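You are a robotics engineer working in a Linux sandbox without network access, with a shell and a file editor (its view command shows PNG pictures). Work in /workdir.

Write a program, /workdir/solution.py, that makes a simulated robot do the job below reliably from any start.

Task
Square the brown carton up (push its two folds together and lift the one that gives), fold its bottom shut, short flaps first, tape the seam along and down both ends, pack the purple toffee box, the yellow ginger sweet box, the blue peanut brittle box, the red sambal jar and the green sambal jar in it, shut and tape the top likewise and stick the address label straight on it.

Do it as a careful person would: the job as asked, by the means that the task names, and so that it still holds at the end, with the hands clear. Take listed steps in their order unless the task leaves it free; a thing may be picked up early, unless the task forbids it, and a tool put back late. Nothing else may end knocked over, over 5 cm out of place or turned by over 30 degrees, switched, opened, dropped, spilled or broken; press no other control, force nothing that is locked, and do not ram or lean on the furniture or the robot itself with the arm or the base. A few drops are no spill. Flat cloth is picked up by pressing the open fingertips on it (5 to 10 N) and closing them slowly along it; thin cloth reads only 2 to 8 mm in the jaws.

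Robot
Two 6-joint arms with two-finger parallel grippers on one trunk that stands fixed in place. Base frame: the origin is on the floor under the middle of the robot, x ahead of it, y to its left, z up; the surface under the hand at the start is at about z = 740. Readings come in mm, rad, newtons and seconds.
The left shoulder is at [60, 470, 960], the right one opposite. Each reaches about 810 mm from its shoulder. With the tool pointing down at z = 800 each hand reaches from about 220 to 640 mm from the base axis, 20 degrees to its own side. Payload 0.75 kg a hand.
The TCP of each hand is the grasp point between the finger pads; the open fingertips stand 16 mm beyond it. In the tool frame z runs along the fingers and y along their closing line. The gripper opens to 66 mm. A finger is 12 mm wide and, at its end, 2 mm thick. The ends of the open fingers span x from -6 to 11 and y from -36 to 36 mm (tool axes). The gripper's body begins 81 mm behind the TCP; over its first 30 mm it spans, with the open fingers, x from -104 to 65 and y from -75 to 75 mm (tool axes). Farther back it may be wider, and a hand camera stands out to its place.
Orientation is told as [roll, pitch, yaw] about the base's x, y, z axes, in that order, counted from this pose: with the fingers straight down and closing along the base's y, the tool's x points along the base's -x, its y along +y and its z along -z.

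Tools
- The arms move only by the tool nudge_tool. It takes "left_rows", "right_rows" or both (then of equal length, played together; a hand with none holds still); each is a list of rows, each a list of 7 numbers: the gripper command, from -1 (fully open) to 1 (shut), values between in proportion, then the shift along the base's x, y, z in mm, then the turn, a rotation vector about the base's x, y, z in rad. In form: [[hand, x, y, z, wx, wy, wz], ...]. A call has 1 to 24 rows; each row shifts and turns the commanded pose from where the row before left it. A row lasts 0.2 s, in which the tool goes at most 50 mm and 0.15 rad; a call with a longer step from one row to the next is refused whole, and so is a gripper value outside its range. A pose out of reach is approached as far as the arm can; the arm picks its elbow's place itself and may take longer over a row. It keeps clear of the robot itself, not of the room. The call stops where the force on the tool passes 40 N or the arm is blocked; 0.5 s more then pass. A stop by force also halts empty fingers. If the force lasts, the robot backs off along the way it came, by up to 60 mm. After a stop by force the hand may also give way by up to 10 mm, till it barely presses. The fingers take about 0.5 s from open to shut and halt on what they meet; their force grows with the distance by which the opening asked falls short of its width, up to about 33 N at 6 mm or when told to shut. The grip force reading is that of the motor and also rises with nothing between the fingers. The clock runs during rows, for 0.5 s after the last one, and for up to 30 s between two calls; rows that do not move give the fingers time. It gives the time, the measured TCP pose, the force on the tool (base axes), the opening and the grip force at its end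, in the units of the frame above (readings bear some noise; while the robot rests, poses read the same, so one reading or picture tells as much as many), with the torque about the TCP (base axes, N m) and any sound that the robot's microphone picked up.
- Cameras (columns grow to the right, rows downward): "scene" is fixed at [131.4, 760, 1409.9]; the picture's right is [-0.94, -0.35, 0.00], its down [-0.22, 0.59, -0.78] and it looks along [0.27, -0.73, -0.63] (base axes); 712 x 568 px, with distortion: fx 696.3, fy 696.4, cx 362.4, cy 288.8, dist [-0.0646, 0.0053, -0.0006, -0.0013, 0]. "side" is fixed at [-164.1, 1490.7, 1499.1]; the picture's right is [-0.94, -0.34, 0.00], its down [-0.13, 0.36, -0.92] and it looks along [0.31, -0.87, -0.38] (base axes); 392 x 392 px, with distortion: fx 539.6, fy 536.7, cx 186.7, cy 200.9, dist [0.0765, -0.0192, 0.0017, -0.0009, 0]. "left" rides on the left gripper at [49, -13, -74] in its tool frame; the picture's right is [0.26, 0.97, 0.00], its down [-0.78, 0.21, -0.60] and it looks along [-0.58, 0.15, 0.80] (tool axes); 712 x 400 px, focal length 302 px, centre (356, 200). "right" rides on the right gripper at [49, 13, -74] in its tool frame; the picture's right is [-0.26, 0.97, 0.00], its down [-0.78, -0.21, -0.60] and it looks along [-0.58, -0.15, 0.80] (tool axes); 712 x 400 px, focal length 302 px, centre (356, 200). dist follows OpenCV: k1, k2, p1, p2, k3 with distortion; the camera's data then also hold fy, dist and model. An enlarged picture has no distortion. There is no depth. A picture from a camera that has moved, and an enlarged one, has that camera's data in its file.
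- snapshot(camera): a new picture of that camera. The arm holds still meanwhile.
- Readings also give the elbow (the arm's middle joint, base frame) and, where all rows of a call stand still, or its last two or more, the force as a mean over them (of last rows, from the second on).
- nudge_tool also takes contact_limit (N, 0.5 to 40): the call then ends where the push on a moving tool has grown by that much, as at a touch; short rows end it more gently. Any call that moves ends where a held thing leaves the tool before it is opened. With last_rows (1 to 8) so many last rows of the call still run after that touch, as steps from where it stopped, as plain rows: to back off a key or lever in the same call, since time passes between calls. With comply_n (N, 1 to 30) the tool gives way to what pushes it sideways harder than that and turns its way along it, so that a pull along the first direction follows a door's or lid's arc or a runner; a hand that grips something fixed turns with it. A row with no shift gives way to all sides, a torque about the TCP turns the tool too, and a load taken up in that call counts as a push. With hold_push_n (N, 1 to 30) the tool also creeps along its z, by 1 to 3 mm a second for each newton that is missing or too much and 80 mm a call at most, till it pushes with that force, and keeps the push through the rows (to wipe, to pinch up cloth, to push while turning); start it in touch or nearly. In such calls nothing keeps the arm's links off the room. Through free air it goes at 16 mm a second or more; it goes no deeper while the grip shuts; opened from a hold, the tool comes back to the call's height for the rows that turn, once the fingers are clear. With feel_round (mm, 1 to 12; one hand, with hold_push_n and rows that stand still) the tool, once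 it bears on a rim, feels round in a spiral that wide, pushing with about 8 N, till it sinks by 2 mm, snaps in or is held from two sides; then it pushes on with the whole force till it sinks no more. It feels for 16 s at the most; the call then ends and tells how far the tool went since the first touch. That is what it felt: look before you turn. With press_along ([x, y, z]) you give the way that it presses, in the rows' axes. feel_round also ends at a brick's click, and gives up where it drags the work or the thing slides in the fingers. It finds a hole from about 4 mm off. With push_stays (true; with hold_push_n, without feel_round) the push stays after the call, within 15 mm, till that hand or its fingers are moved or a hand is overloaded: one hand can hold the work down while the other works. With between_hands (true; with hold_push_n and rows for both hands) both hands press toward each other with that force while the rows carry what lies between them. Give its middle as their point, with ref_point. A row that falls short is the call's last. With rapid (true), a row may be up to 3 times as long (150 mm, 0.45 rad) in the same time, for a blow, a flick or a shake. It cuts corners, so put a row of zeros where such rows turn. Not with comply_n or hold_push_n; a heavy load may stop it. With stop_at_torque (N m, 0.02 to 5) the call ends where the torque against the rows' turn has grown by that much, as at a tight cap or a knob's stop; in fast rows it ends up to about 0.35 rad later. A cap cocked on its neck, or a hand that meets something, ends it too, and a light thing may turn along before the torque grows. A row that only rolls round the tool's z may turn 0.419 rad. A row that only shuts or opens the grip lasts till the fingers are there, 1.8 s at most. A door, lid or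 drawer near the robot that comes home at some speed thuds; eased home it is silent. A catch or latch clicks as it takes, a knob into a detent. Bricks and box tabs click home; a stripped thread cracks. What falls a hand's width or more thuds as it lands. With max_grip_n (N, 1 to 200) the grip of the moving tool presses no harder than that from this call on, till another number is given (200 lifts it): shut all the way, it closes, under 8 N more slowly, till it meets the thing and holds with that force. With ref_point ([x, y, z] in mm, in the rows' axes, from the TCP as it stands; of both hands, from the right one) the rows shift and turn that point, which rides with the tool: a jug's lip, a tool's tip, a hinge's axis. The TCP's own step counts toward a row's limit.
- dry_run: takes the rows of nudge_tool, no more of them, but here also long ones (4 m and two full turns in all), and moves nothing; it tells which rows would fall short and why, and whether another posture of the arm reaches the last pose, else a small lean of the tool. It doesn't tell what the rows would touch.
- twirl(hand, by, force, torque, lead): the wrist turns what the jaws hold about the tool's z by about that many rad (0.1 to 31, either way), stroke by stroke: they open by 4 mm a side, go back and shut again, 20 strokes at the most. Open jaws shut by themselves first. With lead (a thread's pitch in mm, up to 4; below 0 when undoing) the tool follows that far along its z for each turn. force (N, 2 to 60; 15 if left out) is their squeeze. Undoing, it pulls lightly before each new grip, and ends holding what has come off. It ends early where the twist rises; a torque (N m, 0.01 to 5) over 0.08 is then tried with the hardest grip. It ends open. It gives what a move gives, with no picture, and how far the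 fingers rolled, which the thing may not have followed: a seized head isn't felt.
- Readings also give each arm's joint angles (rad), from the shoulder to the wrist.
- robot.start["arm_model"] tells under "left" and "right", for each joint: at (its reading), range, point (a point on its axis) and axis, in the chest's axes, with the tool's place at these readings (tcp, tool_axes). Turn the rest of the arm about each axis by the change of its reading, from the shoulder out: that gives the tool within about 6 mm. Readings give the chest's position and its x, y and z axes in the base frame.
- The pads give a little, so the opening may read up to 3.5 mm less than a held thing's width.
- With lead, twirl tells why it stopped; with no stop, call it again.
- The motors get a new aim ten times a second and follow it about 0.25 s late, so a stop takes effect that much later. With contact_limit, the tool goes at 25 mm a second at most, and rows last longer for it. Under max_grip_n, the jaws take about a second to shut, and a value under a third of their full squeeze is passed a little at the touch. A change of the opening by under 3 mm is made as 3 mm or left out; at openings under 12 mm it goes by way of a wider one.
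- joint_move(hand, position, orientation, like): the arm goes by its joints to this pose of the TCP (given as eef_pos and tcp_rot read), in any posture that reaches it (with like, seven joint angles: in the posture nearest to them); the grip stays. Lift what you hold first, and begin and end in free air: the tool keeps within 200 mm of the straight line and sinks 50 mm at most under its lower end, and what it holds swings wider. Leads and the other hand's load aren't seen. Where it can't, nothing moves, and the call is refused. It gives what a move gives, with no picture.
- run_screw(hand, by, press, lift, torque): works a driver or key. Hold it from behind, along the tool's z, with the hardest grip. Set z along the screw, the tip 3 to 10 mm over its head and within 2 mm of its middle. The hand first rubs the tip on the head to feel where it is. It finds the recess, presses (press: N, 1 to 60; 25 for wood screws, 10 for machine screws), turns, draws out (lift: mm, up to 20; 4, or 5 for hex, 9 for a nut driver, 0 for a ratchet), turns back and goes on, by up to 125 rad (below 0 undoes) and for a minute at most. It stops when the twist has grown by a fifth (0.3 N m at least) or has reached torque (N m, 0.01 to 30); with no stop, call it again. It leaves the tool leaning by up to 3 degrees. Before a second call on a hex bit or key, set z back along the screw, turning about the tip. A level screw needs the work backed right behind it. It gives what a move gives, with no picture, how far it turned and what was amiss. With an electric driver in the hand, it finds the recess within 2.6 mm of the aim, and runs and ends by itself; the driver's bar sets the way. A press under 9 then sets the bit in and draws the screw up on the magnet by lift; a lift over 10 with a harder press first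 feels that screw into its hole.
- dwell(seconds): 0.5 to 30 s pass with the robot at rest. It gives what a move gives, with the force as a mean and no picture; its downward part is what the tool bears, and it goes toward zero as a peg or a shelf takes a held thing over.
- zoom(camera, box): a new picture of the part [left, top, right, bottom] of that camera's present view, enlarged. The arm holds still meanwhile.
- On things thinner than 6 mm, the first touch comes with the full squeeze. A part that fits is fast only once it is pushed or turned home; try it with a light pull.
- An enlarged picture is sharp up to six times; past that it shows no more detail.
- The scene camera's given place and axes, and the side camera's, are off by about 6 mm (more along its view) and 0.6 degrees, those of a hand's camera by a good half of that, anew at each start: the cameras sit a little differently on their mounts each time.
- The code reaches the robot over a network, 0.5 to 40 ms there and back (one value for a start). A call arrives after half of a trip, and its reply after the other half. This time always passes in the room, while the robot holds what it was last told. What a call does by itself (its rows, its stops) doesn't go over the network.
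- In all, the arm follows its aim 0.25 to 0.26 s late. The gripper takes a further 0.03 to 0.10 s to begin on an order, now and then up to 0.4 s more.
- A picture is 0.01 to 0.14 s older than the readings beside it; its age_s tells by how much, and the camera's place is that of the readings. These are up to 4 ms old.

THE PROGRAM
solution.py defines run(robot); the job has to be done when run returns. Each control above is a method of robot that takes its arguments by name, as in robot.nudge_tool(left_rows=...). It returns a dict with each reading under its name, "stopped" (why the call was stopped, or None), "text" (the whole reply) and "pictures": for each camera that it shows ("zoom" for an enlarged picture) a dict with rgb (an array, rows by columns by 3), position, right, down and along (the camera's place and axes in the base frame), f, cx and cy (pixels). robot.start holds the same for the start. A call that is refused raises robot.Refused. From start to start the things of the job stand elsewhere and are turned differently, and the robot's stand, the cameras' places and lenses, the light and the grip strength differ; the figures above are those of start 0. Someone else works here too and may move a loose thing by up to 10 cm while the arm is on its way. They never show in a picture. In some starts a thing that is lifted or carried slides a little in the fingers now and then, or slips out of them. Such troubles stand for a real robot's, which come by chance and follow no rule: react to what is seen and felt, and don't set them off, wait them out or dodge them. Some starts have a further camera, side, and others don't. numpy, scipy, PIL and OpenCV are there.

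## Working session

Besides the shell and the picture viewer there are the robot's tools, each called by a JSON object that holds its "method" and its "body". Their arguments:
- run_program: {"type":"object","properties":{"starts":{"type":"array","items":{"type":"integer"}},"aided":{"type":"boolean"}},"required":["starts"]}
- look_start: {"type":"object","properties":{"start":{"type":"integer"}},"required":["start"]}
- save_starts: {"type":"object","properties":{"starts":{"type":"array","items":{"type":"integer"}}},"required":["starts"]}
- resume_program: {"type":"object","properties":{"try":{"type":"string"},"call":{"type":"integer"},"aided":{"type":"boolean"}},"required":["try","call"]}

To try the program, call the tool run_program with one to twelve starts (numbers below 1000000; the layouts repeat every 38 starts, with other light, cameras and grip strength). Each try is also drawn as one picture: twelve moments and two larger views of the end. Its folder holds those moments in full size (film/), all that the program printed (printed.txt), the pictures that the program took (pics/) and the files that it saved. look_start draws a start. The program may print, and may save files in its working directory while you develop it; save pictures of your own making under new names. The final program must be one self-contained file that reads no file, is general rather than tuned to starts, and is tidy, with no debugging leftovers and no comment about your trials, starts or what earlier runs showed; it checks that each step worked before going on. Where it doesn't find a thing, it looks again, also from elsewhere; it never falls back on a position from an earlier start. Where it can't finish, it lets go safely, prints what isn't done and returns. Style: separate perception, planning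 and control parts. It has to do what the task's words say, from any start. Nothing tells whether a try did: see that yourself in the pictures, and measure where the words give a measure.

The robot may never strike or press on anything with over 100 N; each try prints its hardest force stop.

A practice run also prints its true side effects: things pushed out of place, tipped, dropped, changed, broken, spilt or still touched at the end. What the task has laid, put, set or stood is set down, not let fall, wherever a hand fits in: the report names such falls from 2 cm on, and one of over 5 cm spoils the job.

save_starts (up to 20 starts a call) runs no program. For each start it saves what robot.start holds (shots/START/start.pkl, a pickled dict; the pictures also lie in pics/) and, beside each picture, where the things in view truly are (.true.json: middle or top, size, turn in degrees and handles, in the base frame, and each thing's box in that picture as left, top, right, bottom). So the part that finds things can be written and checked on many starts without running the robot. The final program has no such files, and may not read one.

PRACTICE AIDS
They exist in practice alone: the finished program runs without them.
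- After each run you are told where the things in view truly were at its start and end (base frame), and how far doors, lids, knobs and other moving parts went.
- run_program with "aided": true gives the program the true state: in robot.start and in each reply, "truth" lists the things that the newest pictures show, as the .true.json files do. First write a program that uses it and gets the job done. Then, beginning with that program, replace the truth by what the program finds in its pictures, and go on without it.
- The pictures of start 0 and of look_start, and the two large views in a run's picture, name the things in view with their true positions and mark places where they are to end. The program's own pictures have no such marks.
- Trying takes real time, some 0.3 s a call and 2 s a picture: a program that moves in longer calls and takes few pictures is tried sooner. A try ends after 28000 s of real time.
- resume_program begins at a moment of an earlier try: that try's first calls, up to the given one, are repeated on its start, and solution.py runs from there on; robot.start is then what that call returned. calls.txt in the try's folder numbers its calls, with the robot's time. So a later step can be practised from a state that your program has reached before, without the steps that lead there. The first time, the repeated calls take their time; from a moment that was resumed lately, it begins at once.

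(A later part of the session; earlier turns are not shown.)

```bash
cd /workdir; cat src/40_control.py src/50_job.py
```

```text
# ======================================================================================================
# Control
# ======================================================================================================

STIFFNESS = vec(62, 215, 190, 27, 60, 8) * 1000
FRICTION = vec(0.24, 0.28, 0.38, 0.2, 0.1, 0.22) * DEG
OVERTRAVEL = vec(0, 0, 0.13, 0, 0, 0)


class Arm(Kinematics):
    """An arm with its readings and with what it has been told. `point` is the spot of the tool that is steered."""

    def __init__(self, side):
        super().__init__(side)
        self.side, self.point = side, TIP
        self.q = self.sent = self.goal = self.last = None
        self.bias, self.sense = np.zeros(6), np.zeros(6)
        self.depth = self.effort = 0.0
        self.grip = -1.0
        self.width = self.squeeze = 0.0
        self.force = np.zeros(3)
        self.load, self.weight = np.zeros((0, 4)), 0.0

    def read(self, reply):
        self.q = np.delete(np.array(reply[self.side + "_joint angles"], float), 2)
        self.width, self.squeeze = reply[self.side + "_grip_width"], reply[self.side + "_finger_force"]
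        self.force = np.array(reply[self.side + "_contact_force"], float)

    def forget_aim(self):
        self.sent, self.goal, self.last = self.q.copy(), self.q.copy(), self.q.copy()
        self.bias, self.depth, self.effort = np.zeros(6), 0.0, 0.0

    def unload(self):
        self.load, self.weight, self.point = np.zeros((0, 4)), 0.0, TIP

    def open_to(self, gap):
        self.grip = float(np.clip(1 - gap / 33, -1, 1))

    @property
    def now(self):
        return self.pose(self.q)

    @property
    def aim(self):
        return self.pose(self.goal)

    @property
    def where(self):
        p, axes = self.now
        return p + axes @ self.point

    @property
    def miss(self):
        """From where the steered point is to where it should be."""
        p, axes = self.aim
        return p + axes @ self.point - self.where

    def command(self, q, force=np.zeros(3)):
        """The angles to ask for so that the soft joints come to q, against their friction and a force to exert."""
        p, tool, elbow, wrist, axes = self.chain(q)
        self.sense = np.clip(self.sense + (q + self.bias - self.last) / (0.35 * DEG), -1, 1)
        self.last = q + self.bias
        sag = vec(-0.08, 0.8 - norm(flat((p + wrist) / 2 - self.shoulder)) / 250, -0.4, 0.2, 0, -0.15) * DEG
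        middle = p + tool @ self.load[0, :3] if len(self.load) else p
        torques = [cross(axis, p + tool @ self.point - pivot) @ force + cross(axis, middle - pivot)[2] * self.weight
                   for axis, pivot in zip(axes, (self.shoulder, self.shoulder, elbow, wrist, wrist, wrist))]
        asked = self.last + sag + self.sense * FRICTION + torques / STIFFNESS
        return np.clip(asked, JOINT_LOW - OVERTRAVEL, JOINT_HIGH)

    def correct(self, push=None):
        """Learns from the last move. Along a push the aim follows the tool, and the force is corrected instead."""
        goal, miss = self.goal, self.miss
        if push is not None:
            along, newtons = push
            self.depth = float(np.clip(-miss @ along, -40, 40))
            if not self.weight:
                self.effort = float(np.clip(self.effort + 0.4 * (newtons + self.force @ along), -8, 5))
            aside = miss + along * self.depth
            goal = self.nearest(goal, shifted(self.aim, along * self.depth - aside / max(1, norm(aside) / 3)), self.point)
        elif self.force @ unit(miss + 1e-9) < -22:
            return
        self.bias = np.clip(self.bias + 0.7 * (goal - self.q), -0.1, 0.1)


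class Rig:
    """Both arms. The joints are soft, so every call ends with a correction for the next one."""

    def __init__(self, robot):
        self.robot = robot
        self.left, self.right = self.arms = [Arm(side) for side in SIDES]
        self.heard = ""
        self.take(robot.start)
        self.regain(*self.arms)

    def arm(self, side):
        return self.arms[SIDES.index(side)]

    def other(self, arm):
        return self.right if arm is self.left else self.left

    def take(self, reply):
        for arm in self.arms:
            arm.read(reply)
        self.heard += "".join(line for line in reply["text"].split("\n") if line.startswith("heard"))

    def wait(self, seconds):
        self.take(self.robot.dwell(seconds=seconds))

    def regain(self, *arms):
        """Tells the arms to be where they are, so that their commanded poses are known."""
        for arm in arms:
            arm.forget_aim()
            sent = arm.command(arm.q)
            p, axes = arm.read_pose(sent)
            angles = Rotation.from_matrix(axes * (-1, 1, -1)).as_euler("xyz")
            try:
                self.take(self.robot.joint_move(hand=arm.side, position=p.tolist(), orientation=angles.tolist(),
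                                                like=np.insert(sent, 2, 0).tolist()))
                arm.sent = sent
            except self.robot.Refused:
                pass

    def play(self, ways, pace, tries=3, **options):
        """Takes the arms through their joint waypoints together, at `pace` mm a row at most."""
        steps = {arm: [arm.sent] for arm in ways}
        for goals in zip(*ways.values()):
            count = max(self._row_count(arm, steps[arm][-1], q, pace) for arm, q in zip(ways, goals))
            for arm, q in zip(ways, goals):
                steps[arm] += list(np.linspace(steps[arm][-1], q, count + 1)[1:])
        for first in range(0, len(next(iter(steps.values()))) - 1, 24):
            rows = {}
            for arm in ways:
                poses = [arm.read_pose(q) for q in steps[arm][first:first + 25]]
                rows[arm.side + "_rows"] = [[arm.grip, *map(float, b[0] - a[0]), *map(float, rotvec(b[1] @ a[1].T))]
                                            for a, b in zip(poses, poses[1:])]
                arm.sent = steps[arm][first:first + 25][-1]
            reply = self.robot.nudge_tool(**rows, **options)
            self.take(reply)
            stopped = reply["stopped"] or ""
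            slip = re.search(r"row (\d+) .(\w+) hand.: the held thing left", stopped)
            short = re.search(r"row (\d+): [^;]*; short by (?!0\.)", reply["text"])
            if not stopped and not short:
                continue
            aims = {arm: (arm.goal, arm.bias) for arm in ways}
            self.regain(*ways)
            if slip and len(self.arm(slip[2]).load):
                raise Slip("the " + slip[2] + " hand has lost what it held")
            if stopped and not slip or not tries:
                raise Touch("an arm could not go on: " + (stopped or "it is at the end of its reach"))
            for arm in ways:
                arm.goal, arm.bias = aims[arm]
            inset = 0.03 * (4 - tries) * (not slip)
            rest = {arm: np.clip(steps[arm][first + int((slip or short)[1]):], JOINT_LOW - OVERTRAVEL + inset, JOINT_HIGH - inset)
                    for arm in ways}
            return self.play(rest, pace, tries - 1, **options)

    @staticmethod
    def _row_count(arm, a, b, pace):
        poses = [arm.read_pose(q) for q in np.linspace(a, b, 9)]
        need = max(max(norm(n[0] - p[0]) / pace, norm(rotvec(n[1] @ p[1].T)) / min(0.14, pace / 200))
                   for p, n in zip(poses, poses[1:]))
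        return max(1, int(np.ceil(8 * need)), int(np.ceil(np.abs(a - b).max() / 0.2)))

    def swing(self, ways, pace=46):
        """Moves through free air by joint waypoints."""
        for arm, way in ways.items():
            arm.bias, arm.depth, arm.effort, arm.goal = arm.bias * (0, 0.4, 0.4, 0, 0, 0), 0.0, 0.0, way[-1]
        self.play({arm: [arm.command(q) for q in way] for arm, way in ways.items()}, pace)
        for arm in ways:
            arm.correct()

    def follow(self, paths, pace=25, push=None, brace=None, learn=True, **options):
        """Moves the tools through poses.

        `push` maps an arm to a direction and the force to keep along it, `brace` to a force that it will have to exert.
        """
        push, brace, ways = push or {}, brace or {}, {arm: [] for arm in paths}
        for arm, poses in paths.items():
            along, newtons = push.get(arm, (np.zeros(3), 0.0))
            if arm not in push:
                arm.depth = arm.effort = 0.0
            for pose in poses:
                arm.goal = arm.nearest(arm.goal, pose, arm.point)
                deeper = arm.nearest(arm.goal, shifted(pose, along * arm.depth), arm.point)
                ways[arm].append(arm.command(deeper, along * (newtons + arm.effort) + brace.get(arm, 0)))
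        self.play(ways, pace, **options)
        for arm in paths if learn else ():
            arm.correct(push.get(arm))

    def line(self, goals, pace=25, push=None, brace=None, **options):
        """Moves the tools straight to their poses."""
        count = max(max(norm(pose[0] - arm.aim[0]) / 40, norm(rotvec(pose[1] @ arm.aim[1].T)) / 0.25)
                    for arm, pose in goals.items())
        shares = np.linspace(0, 1, int(count) + 2)[1:]
        self.follow({arm: [blend(arm.aim, pose, t) for t in shares] for arm, pose in goals.items()}, pace, push, brace, **options)

    def feel(self, arm, pose, newtons):
        """Moves a tool straight to a pose unless it meets something; tells whether it got there."""
        try:
            self.line({arm: pose}, contact_limit=newtons)
        except Touch:
            return False
        return True

    def settle(self, *arms, within=2.0, tries=4):
        """Corrects until the tools are where they should be."""
        for _ in range(tries):
            off = [arm for arm in arms if norm(arm.miss) > within or np.abs(arm.goal - arm.q).max() > within / 60]
            if not off:
                return
            self.follow({arm: [arm.aim] for arm in off})

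    def press(self, push, tries=4):
        """Pushes the tools on from where they should be until they bear on something."""
        for _ in range(tries):
            before = {arm: arm.depth for arm in push}
            self.follow({arm: [arm.aim] for arm in push}, push=push)
            if all(abs(arm.depth - before[arm]) < 1.5 for arm in push):
                return

    @staticmethod
    def ease(*arms):
        """Ends the arms' pushes: their aims stay where the pushes have taken the tools."""
        for arm in arms:
            arm.goal = arm.nearest(arm.goal, shifted(arm.aim, -arm.miss), arm.point)
            arm.depth = arm.effort = 0.0

    def set_fingers(self, gaps, newtons=200):
        """Opens or shuts fingers while the tools stand still."""
        for arm, gap in gaps.items():
            arm.open_to(gap)
        self.play({arm: [arm.sent] * (2 if newtons == 200 else 5) for arm in gaps}, 25, max_grip_n=newtons)

    def go(self, arm, q, obstacles, wanted=35.0, pace=46):
        """Takes an arm round the obstacles and the other arm to these joint angles."""
        other = self.other(arm)
        self.swing({arm: plan_route(arm, np.asarray(q, float), obstacles, arm_balls(other, other.q), wanted)}, pace)


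class Eyes:
    """The cameras, with what is known of their errors."""

    def __init__(self, rig):
        self.rig, self.errors, self.gains = rig, {}, {}

    def look(self, source):
        arm = dict(zip(SIDES, self.rig.arms)).get(source)
        view = View(self.rig.robot.snapshot(camera=source)["pictures"][source], source, arm, self.gains.get(source, 1.0))
        if self.errors:
            view.place, view.axes = view.corrected(self.errors[source], arm)
        return view

    def look_all(self):
        return [self.look(source) for source in ("scene",) + SIDES]

    def calibrate(self, views):
        """Learns the errors of cameras and joints from the views and corrects these; returns points seen in them."""
        arms = dict(zip(SIDES, self.rig.arms))
        self.gains = {source: white_balance([v for v in views if v.source == source]) for source in ("scene",) + SIDES}
        for view in views:
            view.colours = sort_colours(view.rgb * self.gains[view.source])
        calibration = Calibration(views, arms)
        if calibration.agree.sum() < 200:
            raise Trouble("the pictures have too little in common to calibrate the arms")
        self.errors = calibration.errors
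        for view in views:
            view.place, view.axes = view.corrected(self.errors[view.source], arms.get(view.source))
        for side, arm in arms.items():
            arm.zero = self.errors[side][6:]
        return calibration.points


# ======================================================================================================
# The job
# ======================================================================================================

SURVEY = {
    "left": [(0.43, 0.65, 1.09, 0.42, 1.88, -0.8), (0.24, 0.58, 1.38, 0.85, 1.26, -1.88),
             (0.37, -0.12, 2.52, 1.39, 0.67, -2.5), (0.28, 0.44, 1.28, -0.42, 1.88, -1.8),
             (-0.39, 0.96, 0.56, 0.21, 1.84, -1.31), (-0.2, 0.06, 1.66, -0.09, 1.92, -0.56),
             (0.52, 0.78, 0.75, 0.38, 1.66, 1.66), (0.43, 0.77, 0.84, 0.93, 1.58, 1.64),
             (0.0, -0.9, 2.45, 0.07, 0.91, 2.57), (-0.07, -0.55, 2.46, 0.75, 0.51, 2.19),
             (0.39, -0.23, 2.13, 0.57, 0.56, 2.75), (0.06, 0.39, 1.3, 0.02, 1.09, 2.82)],
    "right": [(0.2, 0.13, 1.73, 0.06, 1.49, 0.39), (0.12, -0.08, 1.97, 0.56, 1.02, 0.96),
              (0.03, -0.85, 2.76, 0.71, 0.55, 2.04), (0.48, 0.68, 1.35, 1.06, 1.67, 1.21),
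              (-0.44, 0.03, 1.95, 0.97, 1.19, 0.71), (-1.15, -0.11, 2.55, 0.98, 1.14, 1.01),
              (0.3, 0.31, 1.86, 0.87, 1.42, -0.21), (0.38, 0.65, 0.92, 0.62, 1.62, -0.51),
              (0.37, 0.7, 0.9, 0.41, 1.63, -0.8), (0.27, 0.93, 0.77, 0.59, 1.83, -2.13),
              (0.32, 0.39, 1.35, -0.65, 1.81, -1.86), (-0.46, 0.28, 2.0, 1.13, 0.97, -1.9)]}
UNSEEN = [Block((760, 55, 800), (300, 480, 200)), Block((800, 55, 900), (260, 480, 240)),
          Block((500, 0, 770), (700, 1500, 100))]
WATCH = {"left": (0.05, -0.05, 1.61, 0.36, 1.64, -1.68), "right": (0.0, -0.21, 1.78, 0.27, 1.62, -1.53)}
BLANK_PLACE, BLANK_YAW = vec(395, 15, TABLE), -np.pi / 2
WORK_ZONES = [Block((390, 0, TABLE), (400, 560, 400)), Block((395, 280, TABLE), (150, 130, 400))]
PACK_PLACE, PACK_YAW = vec(370, 70, TABLE), 0.0
GOODS_GRIP = 14
OVER = 148


class Job:
    def __init__(self, robot):
        self.rig = Rig(robot)
        self.eyes = Eyes(self.rig)
        self.left, self.right = self.rig.arms
        self.place = Workplace()

    def watch(self, *arms):
        """Takes the arms aside, with their cameras on the work."""
        for arm in arms or self.rig.arms:
            if joint_distance(arm.q, vec(*WATCH[arm.side])) > 0.1:
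                arm.open_to(66)
                self.rig.go(arm, WATCH[arm.side], self.place.obstacles())

    def survey(self):
        """Looks over the table, calibrates the arms and finds everything."""
        rig, place, views = self.rig, self.place, []
        for arm in rig.arms:
            arm.open_to(66)
            rig.go(arm, SURVEY[arm.side][0], [TABLE_BLOCK] + STAND + UNSEEN)
        for k in range(len(SURVEY["left"])):
            rig.swing({arm: [vec(*SURVEY[arm.side][k])] for arm in rig.arms})
            rig.wait(0.5)
            views += [self.eyes.look(side) for side in SIDES + ("scene",) * (k % 4 == 2)]
        points = self.eyes.calibrate(views)
        place.low, place.high = find_table(views)
        missing = place.find(views, place.things)
        if missing:
            raise Trouble("not found: " + ", ".join(thing.name for thing in missing))
        place.note_clutter(points)
        self.see_label()
        self.work = choose_work_place(place)
        DEV.say('work', self.work, place.low, place.high)

    def look_down(self, arm, point, distance=130):
        """Pictures of a point from the arm's camera close above it, and from the fixed one."""
        arm.open_to(66)
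        obstacles = self.place.obstacles()
        self.rig.go(arm, best_way(arm, viewing_ways(arm, point, distance), obstacles, wanted=30)[2], obstacles)
        self.rig.wait(0.5)
        return [self.eyes.look(arm.side), self.eyes.look("scene")]

    def see_label(self):
        label = self.place.label
        for _ in range(3):
            before = label.place
            if not label.locate(self.look_down(self.right, label.place + Z * label.size[2])):
                self.find_again(label, self.right)
            DEV.say('label', label.place, label.yaw / DEG, label.found)
            if norm(label.place - before) < 25:
                return

    def find_again(self, thing, arm):
        """Looks for a thing that is not where it was, from higher up and then all over the table."""
        self.watch(arm)
        views = self.eyes.look_all()
        if thing.locate(views):
            return
        for q in SURVEY[arm.side]:
            if arm_clearance(arm, vec(*q), self.place.obstacles()) > 30:
                self.rig.go(arm, q, self.place.obstacles())
                views.append(self.eyes.look(arm.side))
        thing.level = TABLE
        if self.place.find(views, [thing]):
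            raise Trouble("the " + thing.name + " was lost")

    def pick(self, thing, arm, leans):
        """Lifts a piece of goods; returns its pose in the tool's frame as (place, axes)."""
        rig = self.rig
        for _ in range(5):
            arm.open_to(66)
            around = self.place.obstacles(thing, self.place.blank)[1:]
            (above, at), _, q = best_way(arm, grasp_ways(thing, leans), around)
            rig.go(arm, q, self.place.obstacles(), 20)
            rig.settle(arm, within=4, tries=1)
            before = thing.place
            if not thing.locate([self.eyes.look(arm.side)]):
                self.find_again(thing, arm)
            if norm(thing.place - before) > 15 or norm(arm.aim[0] - above[0]) > 15:
                continue
            at = min((way[1][1] for way in grasp_ways(thing, leans)), key=lambda pose: norm(pose[1] - at[1]))
            rig.line({arm: shifted(at, Z * 45)})
            rig.settle(arm, within=2.5, tries=2)
            rig.line({arm: at}, 15)
            rig.settle(arm, within=3, tries=1)
            rig.set_fingers({arm: 0}, GOODS_GRIP)
            p, axes = arm.now
            held = abs(arm.width - thing.size[1] + 1) < 4.5
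            if not held:
                rig.set_fingers({arm: 66})
            rig.line({arm: shifted(at, Z * 84)})
            if held:
                local = axes.T @ (thing.place - p) * (1, 0, 1), axes.T @ rot_z(np.arctan2(-axes[0, 1], axes[1, 1]))
                spread = np.linspace(-1, 1, 3)[:, None] * (thing.size[0] - thing.size[1]) / 2 * local[1][:, 0]
                arm.load = np.c_[local[0] + local[1][:, 2] * thing.size[2] / 2 + spread, [thing.size[1] * 0.6] * 3]
                return local
        raise Trouble("the " + thing.name + " could not be picked up")

    def carry(self, thing, arm, places, level=TABLE):
        """Picks up a piece of goods and sets it down at the first of the places that suits."""
        rig = self.rig
        origin, axes = self.pick(thing, arm, [(lean * DEG, abs(lean) / 80) for lean in (0, -15, 15, -30, 30, -42, 42)])
        ways = [(cost, [shifted(pose, Z * 84), pose], (point, yaw)) for cost, point, yaw in places[:25] for turn in (0, np.pi)
                for pose in [placed(at_height(point, level), rot_z(yaw + turn) @ axes.T, origin)]]
        (_, at), (point, yaw), q = best_way(arm, ways, self.place.obstacles(thing, self.place.blank)[1:], tolerance=0.02)
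        rig.go(arm, q, self.place.obstacles(thing), 12)
        rig.line({arm: shifted(at, Z * 20)})
        rig.line({arm: at}, 10)
        rig.settle(arm, within=3, tries=1)
        rig.set_fingers({arm: 66})
        arm.unload()
        thing.place, thing.yaw, thing.level = at_height(point, level), yaw, level
        rig.line({arm: shifted(at, Z * 84)}, 35)

    def clear_room(self):
        """Sets aside the goods that lie where the carton is worked on."""
        place, left = self.place, self.left
        for _ in range(12):
            todo = [thing for thing in place.goods if in_the_way(thing, WORK_ZONES) < -2 or thing.level > TABLE]
            if not todo:
                return
            thing = max(todo, key=lambda t: (t.level, min(in_the_way(t, [o.block()]) for o in place.goods if o is not t) > 25, t.place[1]))
            places = parking_places(thing, place, left.shoulder, WORK_ZONES)
            if norm(flat(thing.place - left.shoulder)) < 700:
                self.watch(self.right)
                self.carry(thing, left, places)
            else:
                self.watch(left)
                shared = vec(place.blank.place[0], 10, TABLE)
                self.carry(thing, self.right, [(0, shared, -np.pi / 4)], TABLE + 13)
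        raise Trouble("the goods could not be set aside")

    def place_blank(self):
        """Drags the flat carton, with the fingertips of both hands, to where it can be squared up."""
        rig, blank = self.rig, self.place.blank
        for _ in range(4):
            self.watch()
            if not blank.locate(self.eyes.look_all()):
                self.find_again(blank, self.right)
            start, yaw = blank.place, BLANK_YAW + wrap(blank.yaw - BLANK_YAW, np.pi)
            if norm(start - BLANK_PLACE) < 20 and abs(yaw - BLANK_YAW) < 5 * DEG:
                return
            track = [(start + (BLANK_PLACE - start) * t, yaw + (BLANK_YAW - yaw) * t ** 2) for t in np.linspace(0, 1, 7)]
            paths = {}
            for arm in rig.arms:
                spots = [centre + heading(angle) * 135 * arm.sign + Z * 12 for centre, angle in track]
                outward = np.arctan2(*(spots[3] - arm.shoulder)[1::-1])
                ways = [(abs(lean - 20) / 60, [placed(p, leaning(outward + np.pi, -lean * DEG), TIP) for p in [spots[0] + Z * 85] + spots], None)
                        for lean in (20, 30, 40, 50)]
                (_, *paths[arm]), _, q = best_way(arm, ways)
                arm.open_to(0)
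                rig.go(arm, q, self.place.obstacles(), 20)
            rig.line({arm: shifted(paths[arm][0], Z * 8) for arm in rig.arms})
            push = {arm: (-Z, 9) for arm in rig.arms}
            rig.follow({arm: paths[arm][:1] for arm in rig.arms})
            rig.press(push)
            for part in (slice(1, 3), slice(3, 5), slice(5, 7), slice(6, 7)):
                rig.follow({arm: paths[arm][part] for arm in rig.arms}, 15, push)
            blank.place, blank.yaw = track[-1]
            rig.line({arm: shifted(arm.aim, Z * 80) for arm in rig.arms})
        raise Trouble("the flat carton could not be put in place")
```

```bash
cd /workdir; cat src/52_square.py src/54_flaps.py src/56_tape.py
```

```text
    def square_up(self):
        """Pushes the folds together, lifts the one that gives and bends the creases on until they rest square."""
        for bite in (4.0, 5.0, 3.2, 4.4, 5.6):
            self.place_blank()
            hands = FoldHands(self.left, self.right, self.place.blank, bite)
            opened = self.open_blank(hands)
            if opened:
                self.bend_over(hands)
            self.left.point = self.right.point = TIP
            if opened:
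                self.watch()
                self.see_carton(corner=True, reach=20)
                return
        raise Trouble("the flat carton would not open")

    def open_blank(self, hands):
        """The left fingertips are a stop for one fold; the right outer fingertip bites into the other and lifts it."""
        rig, left, right, u = self.rig, self.left, self.right, hands.u
        left.open_to(0)
        right.open_to(hands.GAP)
        a, b = self.place.blank.place - u * 216, self.place.blank.place + u * 218 + Z * 3.5
        for arm, pose in ((left, hands.stop(a + Z * 45)), (right, hands.lifter(b + Z * 45))):
            rig.go(arm, best_way(arm, [(0, [pose], None)])[2], self.place.obstacles(), 12)
        rig.line({left: hands.stop(a + Z * 14), right: hands.lifter(b + Z * 14)})
        rig.settle(left, right, within=2.5, tries=2)
        rig.follow({left: [hands.stop(a)], right: [hands.lifter(b)]})
        rig.press({left: (-Z, 4), right: (-Z, 4)})
        a = left.where
        b = at_height(a + u * 412, right.where[2])
        rig.ease(left, right)
        span = 0.0
        for lift, newtons in ((0, 5), (0, 10), (0, 17), (10, 18), (22, 17), (40, 13), (60, 10), (78, 8)):
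            rig.follow({left: [hands.stop(a)], right: [hands.lifter(b + Z * lift, hands.steep - lift / 8)]}, 6,
                       {left: (-Z, 5), right: (-u, newtons)}, {left: u * max(0, newtons - 4), right: -Z * 4 * (lift == 0)})
            DEV.sq('l', lift, right.miss)
            span = span if lift else norm(right.where - left.where)
            if span < 394:
                break
        else:
            if norm(right.where - left.where) < span - 4.5:
                return True
            rig.follow({right: [hands.lifter(b + u * 4 + Z * 6)]}, 10)
        rig.line({arm: shifted(arm.now, Z * 70 + u * 15 * arm.sign) for arm in rig.arms})
        return False

    def bend_over(self, hands):
        """Raises the short walls and leans them well past upright, so that they spring back square."""
        rig, left, right, u = self.rig, self.left, self.right, hands.u
        a = left.where
        hinge = a + u * 2 * HALF_LENGTH + Z * BOARD
        done = np.arctan2(right.where[2] - hinge[2], (right.where - hinge) @ u) / DEG
        rig.ease(left, right)
        for degrees in (43, 56, 68, 80, 90):
            arc = np.linspace(done, degrees, 3)[1:]
            shifts = [u * np.interp(t, (30, 85), (0, 115)) for t in arc]
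            radial = mix(u, Z, degrees * DEG)
            rig.follow({right: [hands.on_arc(hinge + s, t) for t, s in zip(arc, shifts)],
                        left: [hands.stop(a + s, np.interp(t, (40, 80), (52, 43))) for t, s in zip(arc, shifts)]},
                       10, {right: (-radial, 7)}, {left: u * 8 - Z * 2, right: cross(radial, hands.v) * degrees / 28})
            DEV.sq('a', degrees, right.miss)
            done = degrees
        hinge = at_height(left.where + u * 2 * HALF_LENGTH, hinge[2])
        for degrees in (96, 112):
            radial = mix(u, Z, degrees * DEG)
            rig.follow({right: [hands.on_arc(hinge, degrees)]}, 10, {right: (-radial, 13)}, {right: cross(radial, hands.v) * 4})
            if degrees < 100:
                rig.follow({left: [shifted(left.aim, Z * 15 - u * 50), shifted(left.aim, Z * 110 - u * 160)]}, 35)
            DEV.sq('a', degrees, right.miss)
        for degrees in (124, 134, 134):
            rig.follow({right: [hands.on_arc(hinge, degrees)]}, 10, brace={right: -Z * 10})
            hinge = hinge - flat(right.miss)
            DEV.sq('a', degrees, right.miss)
        rig.wait(4)
        rig.follow({right: [hands.on_arc(hinge, t, more) for t, more in ((125, 2), (112, 6), (100, 12), (90, 25), (90, 90))]}, 12)
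        self.place.carton = Carton(at_height(hinge - u * HALF_LENGTH, TABLE + BOARD + HALF_WIDTH),
                                   np.column_stack([u, Z, -hands.v]), np.pi / 2)

    def see_carton(self, **options):
        self.place.carton = self.place.carton.fitted(self.eyes.look_all(), **options)
        DEV.seen()
        return self.place.carton

    def stand_up(self):
        """Pinches the uppermost bottom flap of the lying carton and stands the carton on its top flaps."""
        rig, left, carton = self.rig, self.left, self.place.carton
        u, v = carton.axes[:, 0], -carton.axes[:, 2]
        hinge, onward, normal = carton.flap(3, 0.0)
        axes = frame(mix(v, u, 37 * DEG), x=-u)
        grasp = hinge + onward * 64 + normal * BOARD / 2 - u * 35, axes
        left.open_to(50)
        before = shifted(grasp, -axes[:, 2] * 60)
        rig.go(left, best_way(left, [(0, [before, grasp], None)])[2], self.place.obstacles(), 15)
        rig.settle(left, within=4, tries=2)
        rig.line({left: grasp})
        rig.settle(left, within=2.5, tries=2)
        rig.set_fingers({left: 0})
        if not 1 < left.width < 6:
            raise Trouble("the flap was missed")
        turn, path = wrap(WORK_YAW - carton.yaw), []
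        for t in np.linspace(0, 1, 16)[1:]:
            pitch = np.interp(t, (0.1, 0.75), (0, 90)) * DEG
            low = (HALF_WIDTH + BOARD) * np.cos(pitch) + (HALF_HEIGHT + FLAP) * np.sin(pitch)
            centre = at_height(carton.centre + (self.work - carton.centre) * t, TABLE + low + np.interp(t, (0, 0.1, 0.75, 1), (0, 30, 30, 14)))
            path.append(shifted(turned(grasp, rot_z(turn * np.interp(t, (0.4, 1), (0, 1))) @ rot(-u * pitch), carton.centre), centre - carton.centre))
        rig.follow({left: path[:8]})
        rig.follow({left: path[8:]})
        rig.settle(left, within=4, tries=2)
        rig.line({left: shifted(path[-1], -Z * 15)}, 8)
        held = left.width > 1
        rig.set_fingers({left: 50})
        rig.line({left: shifted(path[-1], -path[-1][1][:, 2] * 50)})
        self.place.carton = Carton(at_height(self.work, TABLE + FLAP + HALF_HEIGHT), rot_z(WORK_YAW), carton.corner)
        self.watch()
        self.see_carton(corner=True)

    def take_flaps(self, *hands):
        """Lowers the open fingers over the edges of standing flaps."""
        rig, above = self.rig, {}
        for hand in hands:
            hand.arm.open_to(hand.gap)
            above[hand.arm] = hand.pose(hand.degrees, 108)
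            rig.go(hand.arm, best_way(hand.arm, [(0, [above[hand.arm]], None)])[2], self.place.obstacles(), 10)
        rig.settle(*above, within=3.5, tries=2)
        rig.line({hand.arm: hand.pose(hand.degrees) for hand in hands})
        DEV.fl('take')

    def bend_flaps(self, hands, stages):
        """Folds flaps through the stages, given in degrees."""
        for degrees in stages:
            paths = {hand.arm: [hand.pose(t) for t in np.linspace(hand.degrees, degrees, 4)[1:]] for hand in hands}
            self.rig.follow(paths, 12, brace={hand.arm: hand.resistance(degrees) for hand in hands})
            for hand in hands:
                hand.degrees, hand.carton.upper[hand.k] = degrees, max(0, degrees) * DEG
            DEV.fl(degrees)

    def crease(self, hand):
        """Bends a short flap so far beyond shut that it will stay down."""
        self.bend_flaps([hand], (115, 135, OVER, OVER))
        self.rig.wait(8)

    def leave_flaps(self, *hands):
        self.rig.follow({hand.arm: [hand.pose(t) for t in np.linspace(hand.degrees, 78, 4)[1:]] + [shifted(hand.pose(78), Z * 75)]
                         for hand in hands})
        for hand in hands:
            hand.carton.upper[hand.k] = 86 * DEG

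    def fold_short_flaps(self, offset, slant, flip):
        """Folds both short flaps and creases the far one; the arguments tell how the left hand stands."""
        carton = self.place.carton
        carton.upper[:], carton.corner = 0, np.pi / 2
        stances = np.array([(0, 14, 12), (60, 25, 15), (95, 27, 18), (148, -2, 18)])
        near = FlapHand(self.left, carton, 0, 32, offset, stances * (1, 1, slant), flip)
        far = FlapHand(self.right, carton, 1, 32, 9, stances * (1, 1, -1), -1)
        self.take_flaps(near, far)
        self.bend_flaps([near, far], (20, 45, 70, 88))
        self.crease(far)
        return near, far

    def front_flap(self, offset):
        return FlapHand(self.right, self.place.carton, 2, 36, offset, ((0, 0, 24), (40, 12, 28), (90, 30, 30)), -1)

    def back_flap(self):
        return FlapHand(self.left, self.place.carton, 3, 38, -60, ((0, 0, -28), (40, 12, -28), (90, 26, -28)))

    def straddle(self, back):
        """Leaves the left hand holding both long flaps down, astride the seam."""
        rig, left, right, carton = self.rig, self.left, self.right, self.place.carton
        rig.follow({left: [back.pose(90, 66, 0)]}, 6, brace={left: -Z * 8})
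        DEV.fl('both')
        rig.follow({right: [shifted(right.aim, Z * 30), shifted(right.aim, Z * 90 + carton.axes @ (50, -50, 0))], left: [left.aim] * 2},
                   12, brace={left: -Z * 14})
        carton.upper[:] = np.pi / 2
        DEV.fl('end')

    def shut_bottom(self):
        """Both short flaps are creased to stay down, and the hands fold the long ones against each other."""
        near, far = self.fold_short_flaps(-9, 1, -1)
        self.bend_flaps([far], (95,))
        self.crease(near)
        self.leave_flaps(near, far)
        self.see_carton()
        front, back = self.front_flap(-35), self.back_flap()
        self.take_flaps(back, front)
        self.bend_flaps([front, back], (15, 35, 55, 72, 88, 90))
        self.straddle(back)

    def shut_top(self):
        """The goods leave no room to crease the near flap, so it is held until a long flap lies on it."""
        rig, left, right = self.rig, self.left, self.right
        near, far = self.fold_short_flaps(22, 0.4, 1)
        self.leave_flaps(far)
        self.bend_flaps([near], (96,))
        front = self.front_flap(0)
        self.take_flaps(front)
        self.bend_flaps([front], (15, 35, 55, 72, 88, 90))
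        rig.follow({right: [right.aim]}, brace={right: -Z * 13})
        rig.follow({left: [near.pose(92), shifted(near.pose(90), Z * 30), shifted(near.pose(90), Z * 100)]})
        near.carton.upper[0] = np.pi / 2
        self.see_carton()
        back = self.back_flap()
        self.take_flaps(back)
        self.bend_flaps([back], (15, 35, 55, 72, 88, 90))
        self.straddle(back)

    def take_gun(self):
        """Picks up the tape gun by its handle, close to the roll."""
        rig, right, gun = self.rig, self.right, self.place.gun
        for _ in range(5):
            right.open_to(66)
            at = chained((gun.place, rot_z(gun.yaw)), inverse(gun_seat(40 * DEG)))
            above = shifted(at, Z * 45 - at[1][:, 2] * 35)
            rig.go(right, best_way(right, [(0, [above, at], None)])[2], self.place.obstacles(), 20)
            rig.settle(right, within=4, tries=1)
            before = gun.place
            if not gun.locate([self.eyes.look("right"), self.eyes.look("scene")]):
                self.find_again(gun, right)
            if norm(gun.place - before) > 20 or norm(right.aim[0] - above[0]) > 20:
                continue
            at = chained((gun.place, rot_z(gun.yaw)), inverse(gun_seat(40 * DEG)))
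            rig.line({right: shifted(at, Z * 30)})
            rig.settle(right, within=2.5, tries=2)
            rig.line({right: at}, 15)
            rig.settle(right, within=2, tries=2)
            rig.set_fingers({right: 0})
            DEV.say('gun', right.width, right.miss)
            if abs(right.width - 23) < 4:
                GunHand(right, gun_seat(46 * DEG))
                rig.line({right: shifted(at, Z * 75)}, 15)
                return
            rig.set_fingers({right: 66})
            rig.line({right: above})
        raise Trouble("the tape gun could not be picked up")

    def put_gun_back(self):
        rig, right, gun = self.rig, self.right, self.place.gun
        at = self.gun_hand.lying(gun)
        rig.go(right, best_way(right, [(0, [shifted(at, Z * 65), at], None)])[2], self.place.obstacles(gun), 20, 25)
        rig.line({right: shifted(at, Z * 25)}, 20)
        rig.settle(right, within=4, tries=1)
        rig.line({right: shifted(at, -Z * 3)}, 8)
        right.unload()
        rig.follow({right: [at]})
        rig.set_fingers({right: 66})
        rig.line({right: shifted(at, Z * 50 - at[1][:, 2] * 30)})

    def bring_gun(self):
        """Holds the gun over the far end of the carton and looks where its roller is."""
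        rig, right, gun, carton = self.rig, self.right, self.place.gun, self.place.carton
        start = GunHand(right, gun_seat(46 * DEG)).rolling(carton, 175, 80, -18)
        rig.go(right, best_way(right, [(0, [start], None)])[2], self.place.obstacles(gun), 20, 25)
        rig.settle(right, within=5, tries=1)
        views = self.eyes.look_all()
        self.gun_hand = GunHand(right, find_gun_seat(gun, views, right.now))
        self.place.carton = carton.fitted(views)
        DEV.seen()
        DEV.tp('bring')

    def roll(self, face, spots, land=False):
        """Rolls the gun through spots (along, up, tilt) on the far wall (face 1), the top (0) or the near wall (-1)."""
        rig, right, carton = self.rig, self.right, self.place.carton
        into = -carton.axes[:, 0] * face if face else -Z
        if land:
            right.depth = 16.0 if face else 6.0
            rig.follow({right: [self.gun_hand.rolling(carton, *spots[0])]}, 8, {right: (into, 0)})
            DEV.tp('land')
        for spot in spots:
            rig.follow({right: [self.gun_hand.rolling(carton, *spot)]}, 8, {right: (into, 2.5 if face else 4)})
            DEV.tp(spot)

    def lay_tape(self):
        """Rolls tape up the far wall, along the seam and down the near wall, and tears it off."""
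        rig, left, right, carton, hand = self.rig, self.left, self.right, self.place.carton, self.gun_hand
        s, n = carton.axes[:, 0], carton.axes[:, 1]
        end, top = HALF_LENGTH + BOARD, HALF_HEIGHT + BOARD / 2
        wall, over = end + ROLLER_RADIUS, top + ROLLER_RADIUS

        def hover(*spots):
            rig.follow({right: [hand.rolling(self.place.carton, *spot) for spot in spots]}, 10)
            DEV.tp(spots[-1])

        def on_top(*stops):
            return [(along, over, np.interp(along, (-112, 25, 110), (44, 12, -4))) for along in stops]

        rig.line({right: hand.rolling(carton, wall + 12, -6, -18)}, 15)
        rig.settle(right, within=3, tries=2)
        DEV.tp('start')
        self.roll(1, [(wall, up, -18) for up in (-6, 20, 46)], land=True)
        hover((wall - 4, top, -16), (wall - 6, over + 6, -12), (end - 12, over + 6, -6))
        self.roll(0, on_top(end - 12, 80, 45), land=True)
        anchor = placed(carton.at(-45, 60, top), frame(-Z - n * 0.85 + s * 0.25, y=n), vec(2.5, 0, 16))
        rig.follow({left: [left.aim]})
        rig.line({left: shifted(left.aim, Z * 25)}, 10)
        DEV.tp('left off')
        left.open_to(0)
        rig.line({left: shifted(anchor, Z * 12)})
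        rig.line({left: anchor}, 10)
        rig.press({left: (-Z, 12)}, 2)
        DEV.tp('left on')
        self.roll(0, on_top(10, -30, -75, -118))
        hover((-end - 4, over + 3, 46), (-wall - 2, over, 48), (-wall - 2, top - 8, 50))
        self.roll(-1, [(-wall, up, 50) for up in (top - 6, 22, 0)], land=True)
        hover((-155, 0, 48), (-185, 8, 35), (-215, 25, 22), (-235, 55, 12), (-240, 110, 10))
        rig.line({left: shifted(left.aim, Z * 60 + n * 30)}, 15)
```

```bash
cd /workdir; cat src/58_move.py src/60_pack.py src/62_label.py src/90_steps.py; cat dev/r.sh dev/build.sh; cat solution.py; cat dev/lab.py
```

```text
    def squeeze(self, clamp, pose, pitch, newtons=8):
        """Holds the carton between the hands at this pose, or moves it there."""
        n = pose[-1][1][:, 1]
        self.rig.follow({self.left: [clamp.left(p, t) for p, t in zip(pose, pitch)], self.right: [clamp.right(p) for p in pose]},
                        20, brace={self.left: -n * newtons, self.right: n * newtons}, learn=False)
        DEV.cl(pose[-1])
        if abs((self.left.where - self.right.where) @ n - 2 * (HALF_WIDTH + BOARD + 3)) > 18:
            raise Trouble("the carton is not between the hands")

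    def take_carton(self, clamp, pitch):
        rig, left, right, pose = self.rig, self.left, self.right, self.place.carton.pose
        left.open_to(66)
        right.open_to(0)
        for arm, before in ((left, clamp.left(pose, pitch, 25)), (right, clamp.right(pose, 25))):
            rig.go(arm, best_way(arm, [(0, [before], None)])[2], self.place.obstacles(), 15)
        rig.settle(left, right, within=3.5, tries=2)
        rig.follow({left: [clamp.left(pose, pitch)], right: [clamp.right(pose)]}, 10, learn=False)
        self.squeeze(clamp, [pose], [pitch])

    def leave_carton(self, clamp, pose, pitch):
        self.rig.follow({self.left: [clamp.left(pose, pitch, away) for away in (2, 25)],
                         self.right: [clamp.right(pose, away) for away in (2, 25)]}, 10, learn=False)

    def slide_carton(self, place, yaw, up):
        """Slides the carton over the table between the hands."""
        clamp, carton = Clamp(-45, up), self.place.carton
        way = sliding(carton, place, yaw)
        self.take_carton(clamp, 42)
        for part in (way[:3], way[3:]):
            self.squeeze(clamp, part, [42] * 3)
        carton.centre, carton.axes = way[-1]
        self.leave_carton(clamp, way[-1], 42)

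    def turn_over(self):
        """Squeezes the carton between the hands, about its centre of weight, and turns it onto its taped bottom."""
        self.slide_carton(PACK_PLACE, PACK_YAW, -14)
        clamp = Clamp(0, -14)
        poses, angles = zip(*turning_over(self.place.carton.pose, clamp.spot))
        pitches = np.interp(angles, (0, 2.2, np.pi), (28, 5, -18))
        self.take_carton(clamp, pitches[0])
        for k in range(0, 16, 2):
            self.squeeze(clamp, poses[k:k + 2], pitches[k:k + 2], 13)
        self.squeeze(clamp, [shifted(poses[-1], -Z * 3)], pitches[-1:])
        carton = self.place.carton = Carton(PACK_PLACE + Z * (HALF_HEIGHT + BOARD), rot_z(PACK_YAW), np.pi / 2)
        carton.lower[:] = np.pi / 2
        self.leave_carton(clamp, poses[-1], pitches[-1])
        self.watch()
        self.see_carton(reach=20)

    def bring_back(self):
        """Slides the packed carton to where the hands can shut and tape it."""
        for _ in range(3):
            self.slide_carton(self.work, WORK_YAW, 14)
            self.watch()
            carton = self.see_carton(reach=20)
            if norm(flat(carton.centre - self.work)) < 18 and abs(carton.yaw - WORK_YAW) < 6 * DEG:
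                return
        raise Trouble("the packed carton could not be put in place")

    def pack(self):
        """Puts the goods into the carton, so that its far end stays free for the flap there."""
        for colour, slot in SLOTS.items():
            self.pack_one(next(thing for thing in self.place.goods if thing.name.startswith(colour)), slot)

    def pack_one(self, thing, slot):
        rig, left, place = self.rig, self.left, self.place
        leans = [(slot.lean + more * DEG, abs(more) / 10) for more in (0, -3, 4)]
        try:
            best_way(left, grasp_ways(thing, leans), place.obstacles(thing)[1:], tolerance=0.05)
        except Trouble:
            self.carry(thing, left, parking_places(thing, place, left.shoulder, WORK_ZONES))
        held = self.pick(thing, left, leans)
        rig.go(left, best_way(left, [(0, slot.way(place.carton, thing, held), None)])[2], place.obstacles(thing), 15)
        for aside in (0, 7, -7, 13, -13):
            above, entry, low, *rest = slot.way(place.carton, thing, held, aside)
            rig.line({left: entry})
            rig.settle(left, within=3, tries=2)
            if rig.feel(left, low, 14):
                break
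        else:
            raise Trouble("the hand could not get into the carton")
        rig.settle(left, within=3, tries=1)
        DEV.pk('low', thing)
        rig.follow({left: rest}, 8, learn=False)
        DEV.pk('at', thing)
        rig.set_fingers({left: thing.size[1] + 12})
        left.unload()
        out = shifted(rest[-1], -rest[-1][1][:, 2] * 22)
        rig.follow({left: [out, shifted(low, Z * 25), entry, above]}, 25, learn=False)
        place.goods.remove(thing)
        thing.place, thing.yaw, thing.level = at_height(rest[-1][0], slot.level), place.carton.yaw, slot.level
        DEV.say(thing.locate([self.eyes.look("left")]), thing.found, (thing.place - place.carton.centre) @ place.carton.axes)

    def take_label(self):
        """Pinches the end of the label that sticks out and peels it off the feeder."""
        rig, right, place, label = self.rig, self.right, self.place, self.place.label
        self.watch(self.left)
        self.see_label()
        right.open_to(40)
        onward = place.behind_label()
        (before, at), self.label_hand, q = best_way(right, label_ways(place), place.obstacles(label), 40)
        rig.go(right, q, place.obstacles(), 15)
        rig.settle(right, within=2.5, tries=3)
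        rig.line({right: at}, 12)
        rig.settle(right, within=2, tries=2)
        rig.set_fingers({right: 0})
        DEV.lb('shut')
        rig.follow({right: [shifted(at, Z * up + onward * on) for up, on in ((20, 0), (45, 5), (80, 5), (130, -20))]}, 10)
        right.load = self.label_hand.load()
        DEV.lb('up')

    def stick_label(self):
        """Lays the label on the top beside the seam; the left hand holds it down while the right one lets go."""
        rig, left, right, carton = self.rig, self.left, self.right, self.see_carton()
        s, n = carton.axes[:, 0], carton.axes[:, 1]

        def spot(along, up=0.0):
            return placed(carton.at(along, -42, HALF_HEIGHT + BOARD + up), frame(-Z - n * 0.5 + s * 0.45, y=n), TIP)

        above, near, *arc = self.label_hand.laying(carton.at(-57, -42, HALF_HEIGHT + BOARD), -s)
        rig.go(right, best_way(right, [(0, [above] + arc, None)])[2], self.place.obstacles(), 20, 30)
        rig.line({right: near})
        rig.settle(right, within=2, tries=3)
        DEV.lb('near')
        rig.follow({right: arc[:3]}, 6)
        DEV.lb('touch')
        rig.follow({right: arc[3:]}, 6)
        DEV.lb('flat')
        right.unload()
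        left.open_to(0)
        rig.go(left, best_way(left, [(0, [spot(-45, 30)], None)])[2], self.place.obstacles(), 15)
        rig.line({left: spot(-45, 8)})
        rig.settle(left, within=3, tries=1)
        for along in (-45, -25, -5):
            rig.follow({left: [spot(along, 7)]}, 10, learn=False)
            rig.follow({left: [spot(along)]}, 8, brace={left: -Z * 9}, learn=False)
            if along < -5:
                rig.follow({left: [spot(along, 7)]}, 10, learn=False)
        DEV.lb('held')
        rig.set_fingers({right: 14})
        DEV.lb('open')
        for back in (10, 25, 50):
            rig.follow({right: [shifted(arc[-1], s * back + Z * 3)]}, 6)
            DEV.lb(back)
        rig.line({left: shifted(left.aim, Z * 70 - s * 40)})
        right.open_to(0)
        for along in (46, 28, 10):
            at = self.label_hand.pose(carton.at(along, -42, HALF_HEIGHT + BOARD), -s, 12)
            rig.follow({right: [shifted(right.aim, Z * 20), shifted(at, Z * 20), shifted(at, Z * 5)]}, 10, learn=False)
            rig.follow({right: [at]}, 8, brace={right: -Z * 9}, learn=False)
            DEV.lb(along)
        rig.line({right: shifted(right.aim, Z * 60)})
        self.watch()
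        DEV.lb('end')

    def tape(self):
        self.take_gun()
        self.bring_gun()
        self.lay_tape()
        self.put_gun_back()

    def tape_top(self):
        self.tape()

    STEPS = ("survey", "clear_room", "square_up", "stand_up", "shut_bottom", "tape", "turn_over", "pack", "bring_back", "shut_top", "tape_top", "take_label", "stick_label")
#!/bin/bash
# r.sh "run:step ..." [until]: solution.py resumes from the saved job of the same start
cat > /workdir/solution.py <<F
import sys,os;sys.path.insert(0,'/workdir/dev')
from wrap import *
def run(robot):
    s=os.getcwd().split('_')[-1];spec=[x for x in "$1".split() if glob.glob(f'/workdir/runs/{x.split(":")[0]}_{s}')]
    main(robot,resume=spec[0].replace(':',f'_{s}:') if spec else None,until="$2" or None)
F
bash /workdir/dev/build.sh
#!/bin/bash
cd /workdir; cat src/[0-9]*.py > dev/sol.py; python3 -c "import ast;ast.parse(open('dev/sol.py').read())"
import sys,os;sys.path.insert(0,'/workdir/dev')
from wrap import *
def run(robot):
    s=os.getcwd().split('_')[-1];spec=[x for x in "".split() if glob.glob(f'/workdir/runs/{x.split(":")[0]}_{s}')]
    main(robot,resume=spec[0].replace(':',f'_{s}:') if spec else None,until="" or None)
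from wrap import *
L=pickle.load(open('layouts.pkl','rb'))
def views_of(s):
    views,err,pts=pickle.load(open(f'sv{s}.pkl','rb'))
    gains={src:white_balance([v for v in views if v.source==src]) for src in ('scene',)+SIDES}
    for v in views:
        v.colours=sort_colours(v.rgb*gains[v.source])
    return views
import json,lib
class _A: pass
def pic(path,errors=None,gains=None):
    d=json.load(open(path[:-4]+'.json'));d['rgb']=cv2.imread(path)[...,::-1];src=path[:-4].split('_')[-1];a=None
    if src in SIDES:
        C=np.column_stack([d['right'],d['down'],d['along']]);R=Rotation.from_matrix(C@lib.CAMR[src].T).as_matrix();p=vec(*d['position'])-R@lib.CAMP[src]
        k=Kinematics(src);S=k.solutions((p,R));a=_A();a.q=S[0] if S else vec(*WATCH[src])
        if not S or joint_margin(a.q)<0: a.q=k.nearest(np.clip(a.q,JOINT_LOW,JOINT_HIGH),(p,R))
    v=View(d,src,a,(gains or {}).get(src,1.0));v.name=path.split('/')[-1]
    if errors: v.place,v.axes=v.corrected(errors[src],Kinematics(src) if a else None)
    return v
def pics(run): return sorted([p for p in glob.glob(f'/workdir/runs/{run}/pics/*.png') if not p.split('/')[-1].startswith('000') and 'zoom' not in p and 'side' not in p],key=lambda p:int(p.split('/')[-1].split('_')[0]))
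def job_of(run,step=None):
    f=glob.glob(f'/workdir/runs/{run}/st_{step or "*"}.pkl');return pickle.load(open(sorted(f)[0],'rb'))
def survey_of(run):
    j=job_of(run)[0];V=[pic(p,j.eyes.errors) for p in pics(run)[:27]]
    gains={src:white_balance([v for v in V if v.source==src]) for src in ('scene',)+SIDES}
    for v in V: v.gains=gains[v.source];v.colours=sort_colours(v.rgb*v.gains)
    return V
PAL=np.array([(0,0,0),(128,128,128),(120,200,255),(170,120,60),(255,255,255),(160,0,200),(255,255,0),(0,0,255),(255,0,0),(0,200,0),(255,140,0)],np.uint8)
def show(V,w=400,out='v.png'):
    ims=[]
    for v in V:
        for im in (v.rgb,PAL[v.colours]):
            h=w*9//16;k=min(w/im.shape[1],h/im.shape[0]);im=cv2.resize(im,None,fx=k,fy=k,interpolation=cv2.INTER_AREA);o=np.zeros((h,w,3),np.uint8);o[:im.shape[0],:im.shape[1]]=im[:h,:w];ims.append(o)
    n=max(1,1600//w);ims+=[ims[0]*0]*(-len(ims)%n)
    cv2.imwrite('/workdir/dev/'+out,np.vstack([np.hstack(ims[i:i+n]) for i in range(0,len(ims),n)])[...,::-1])
```

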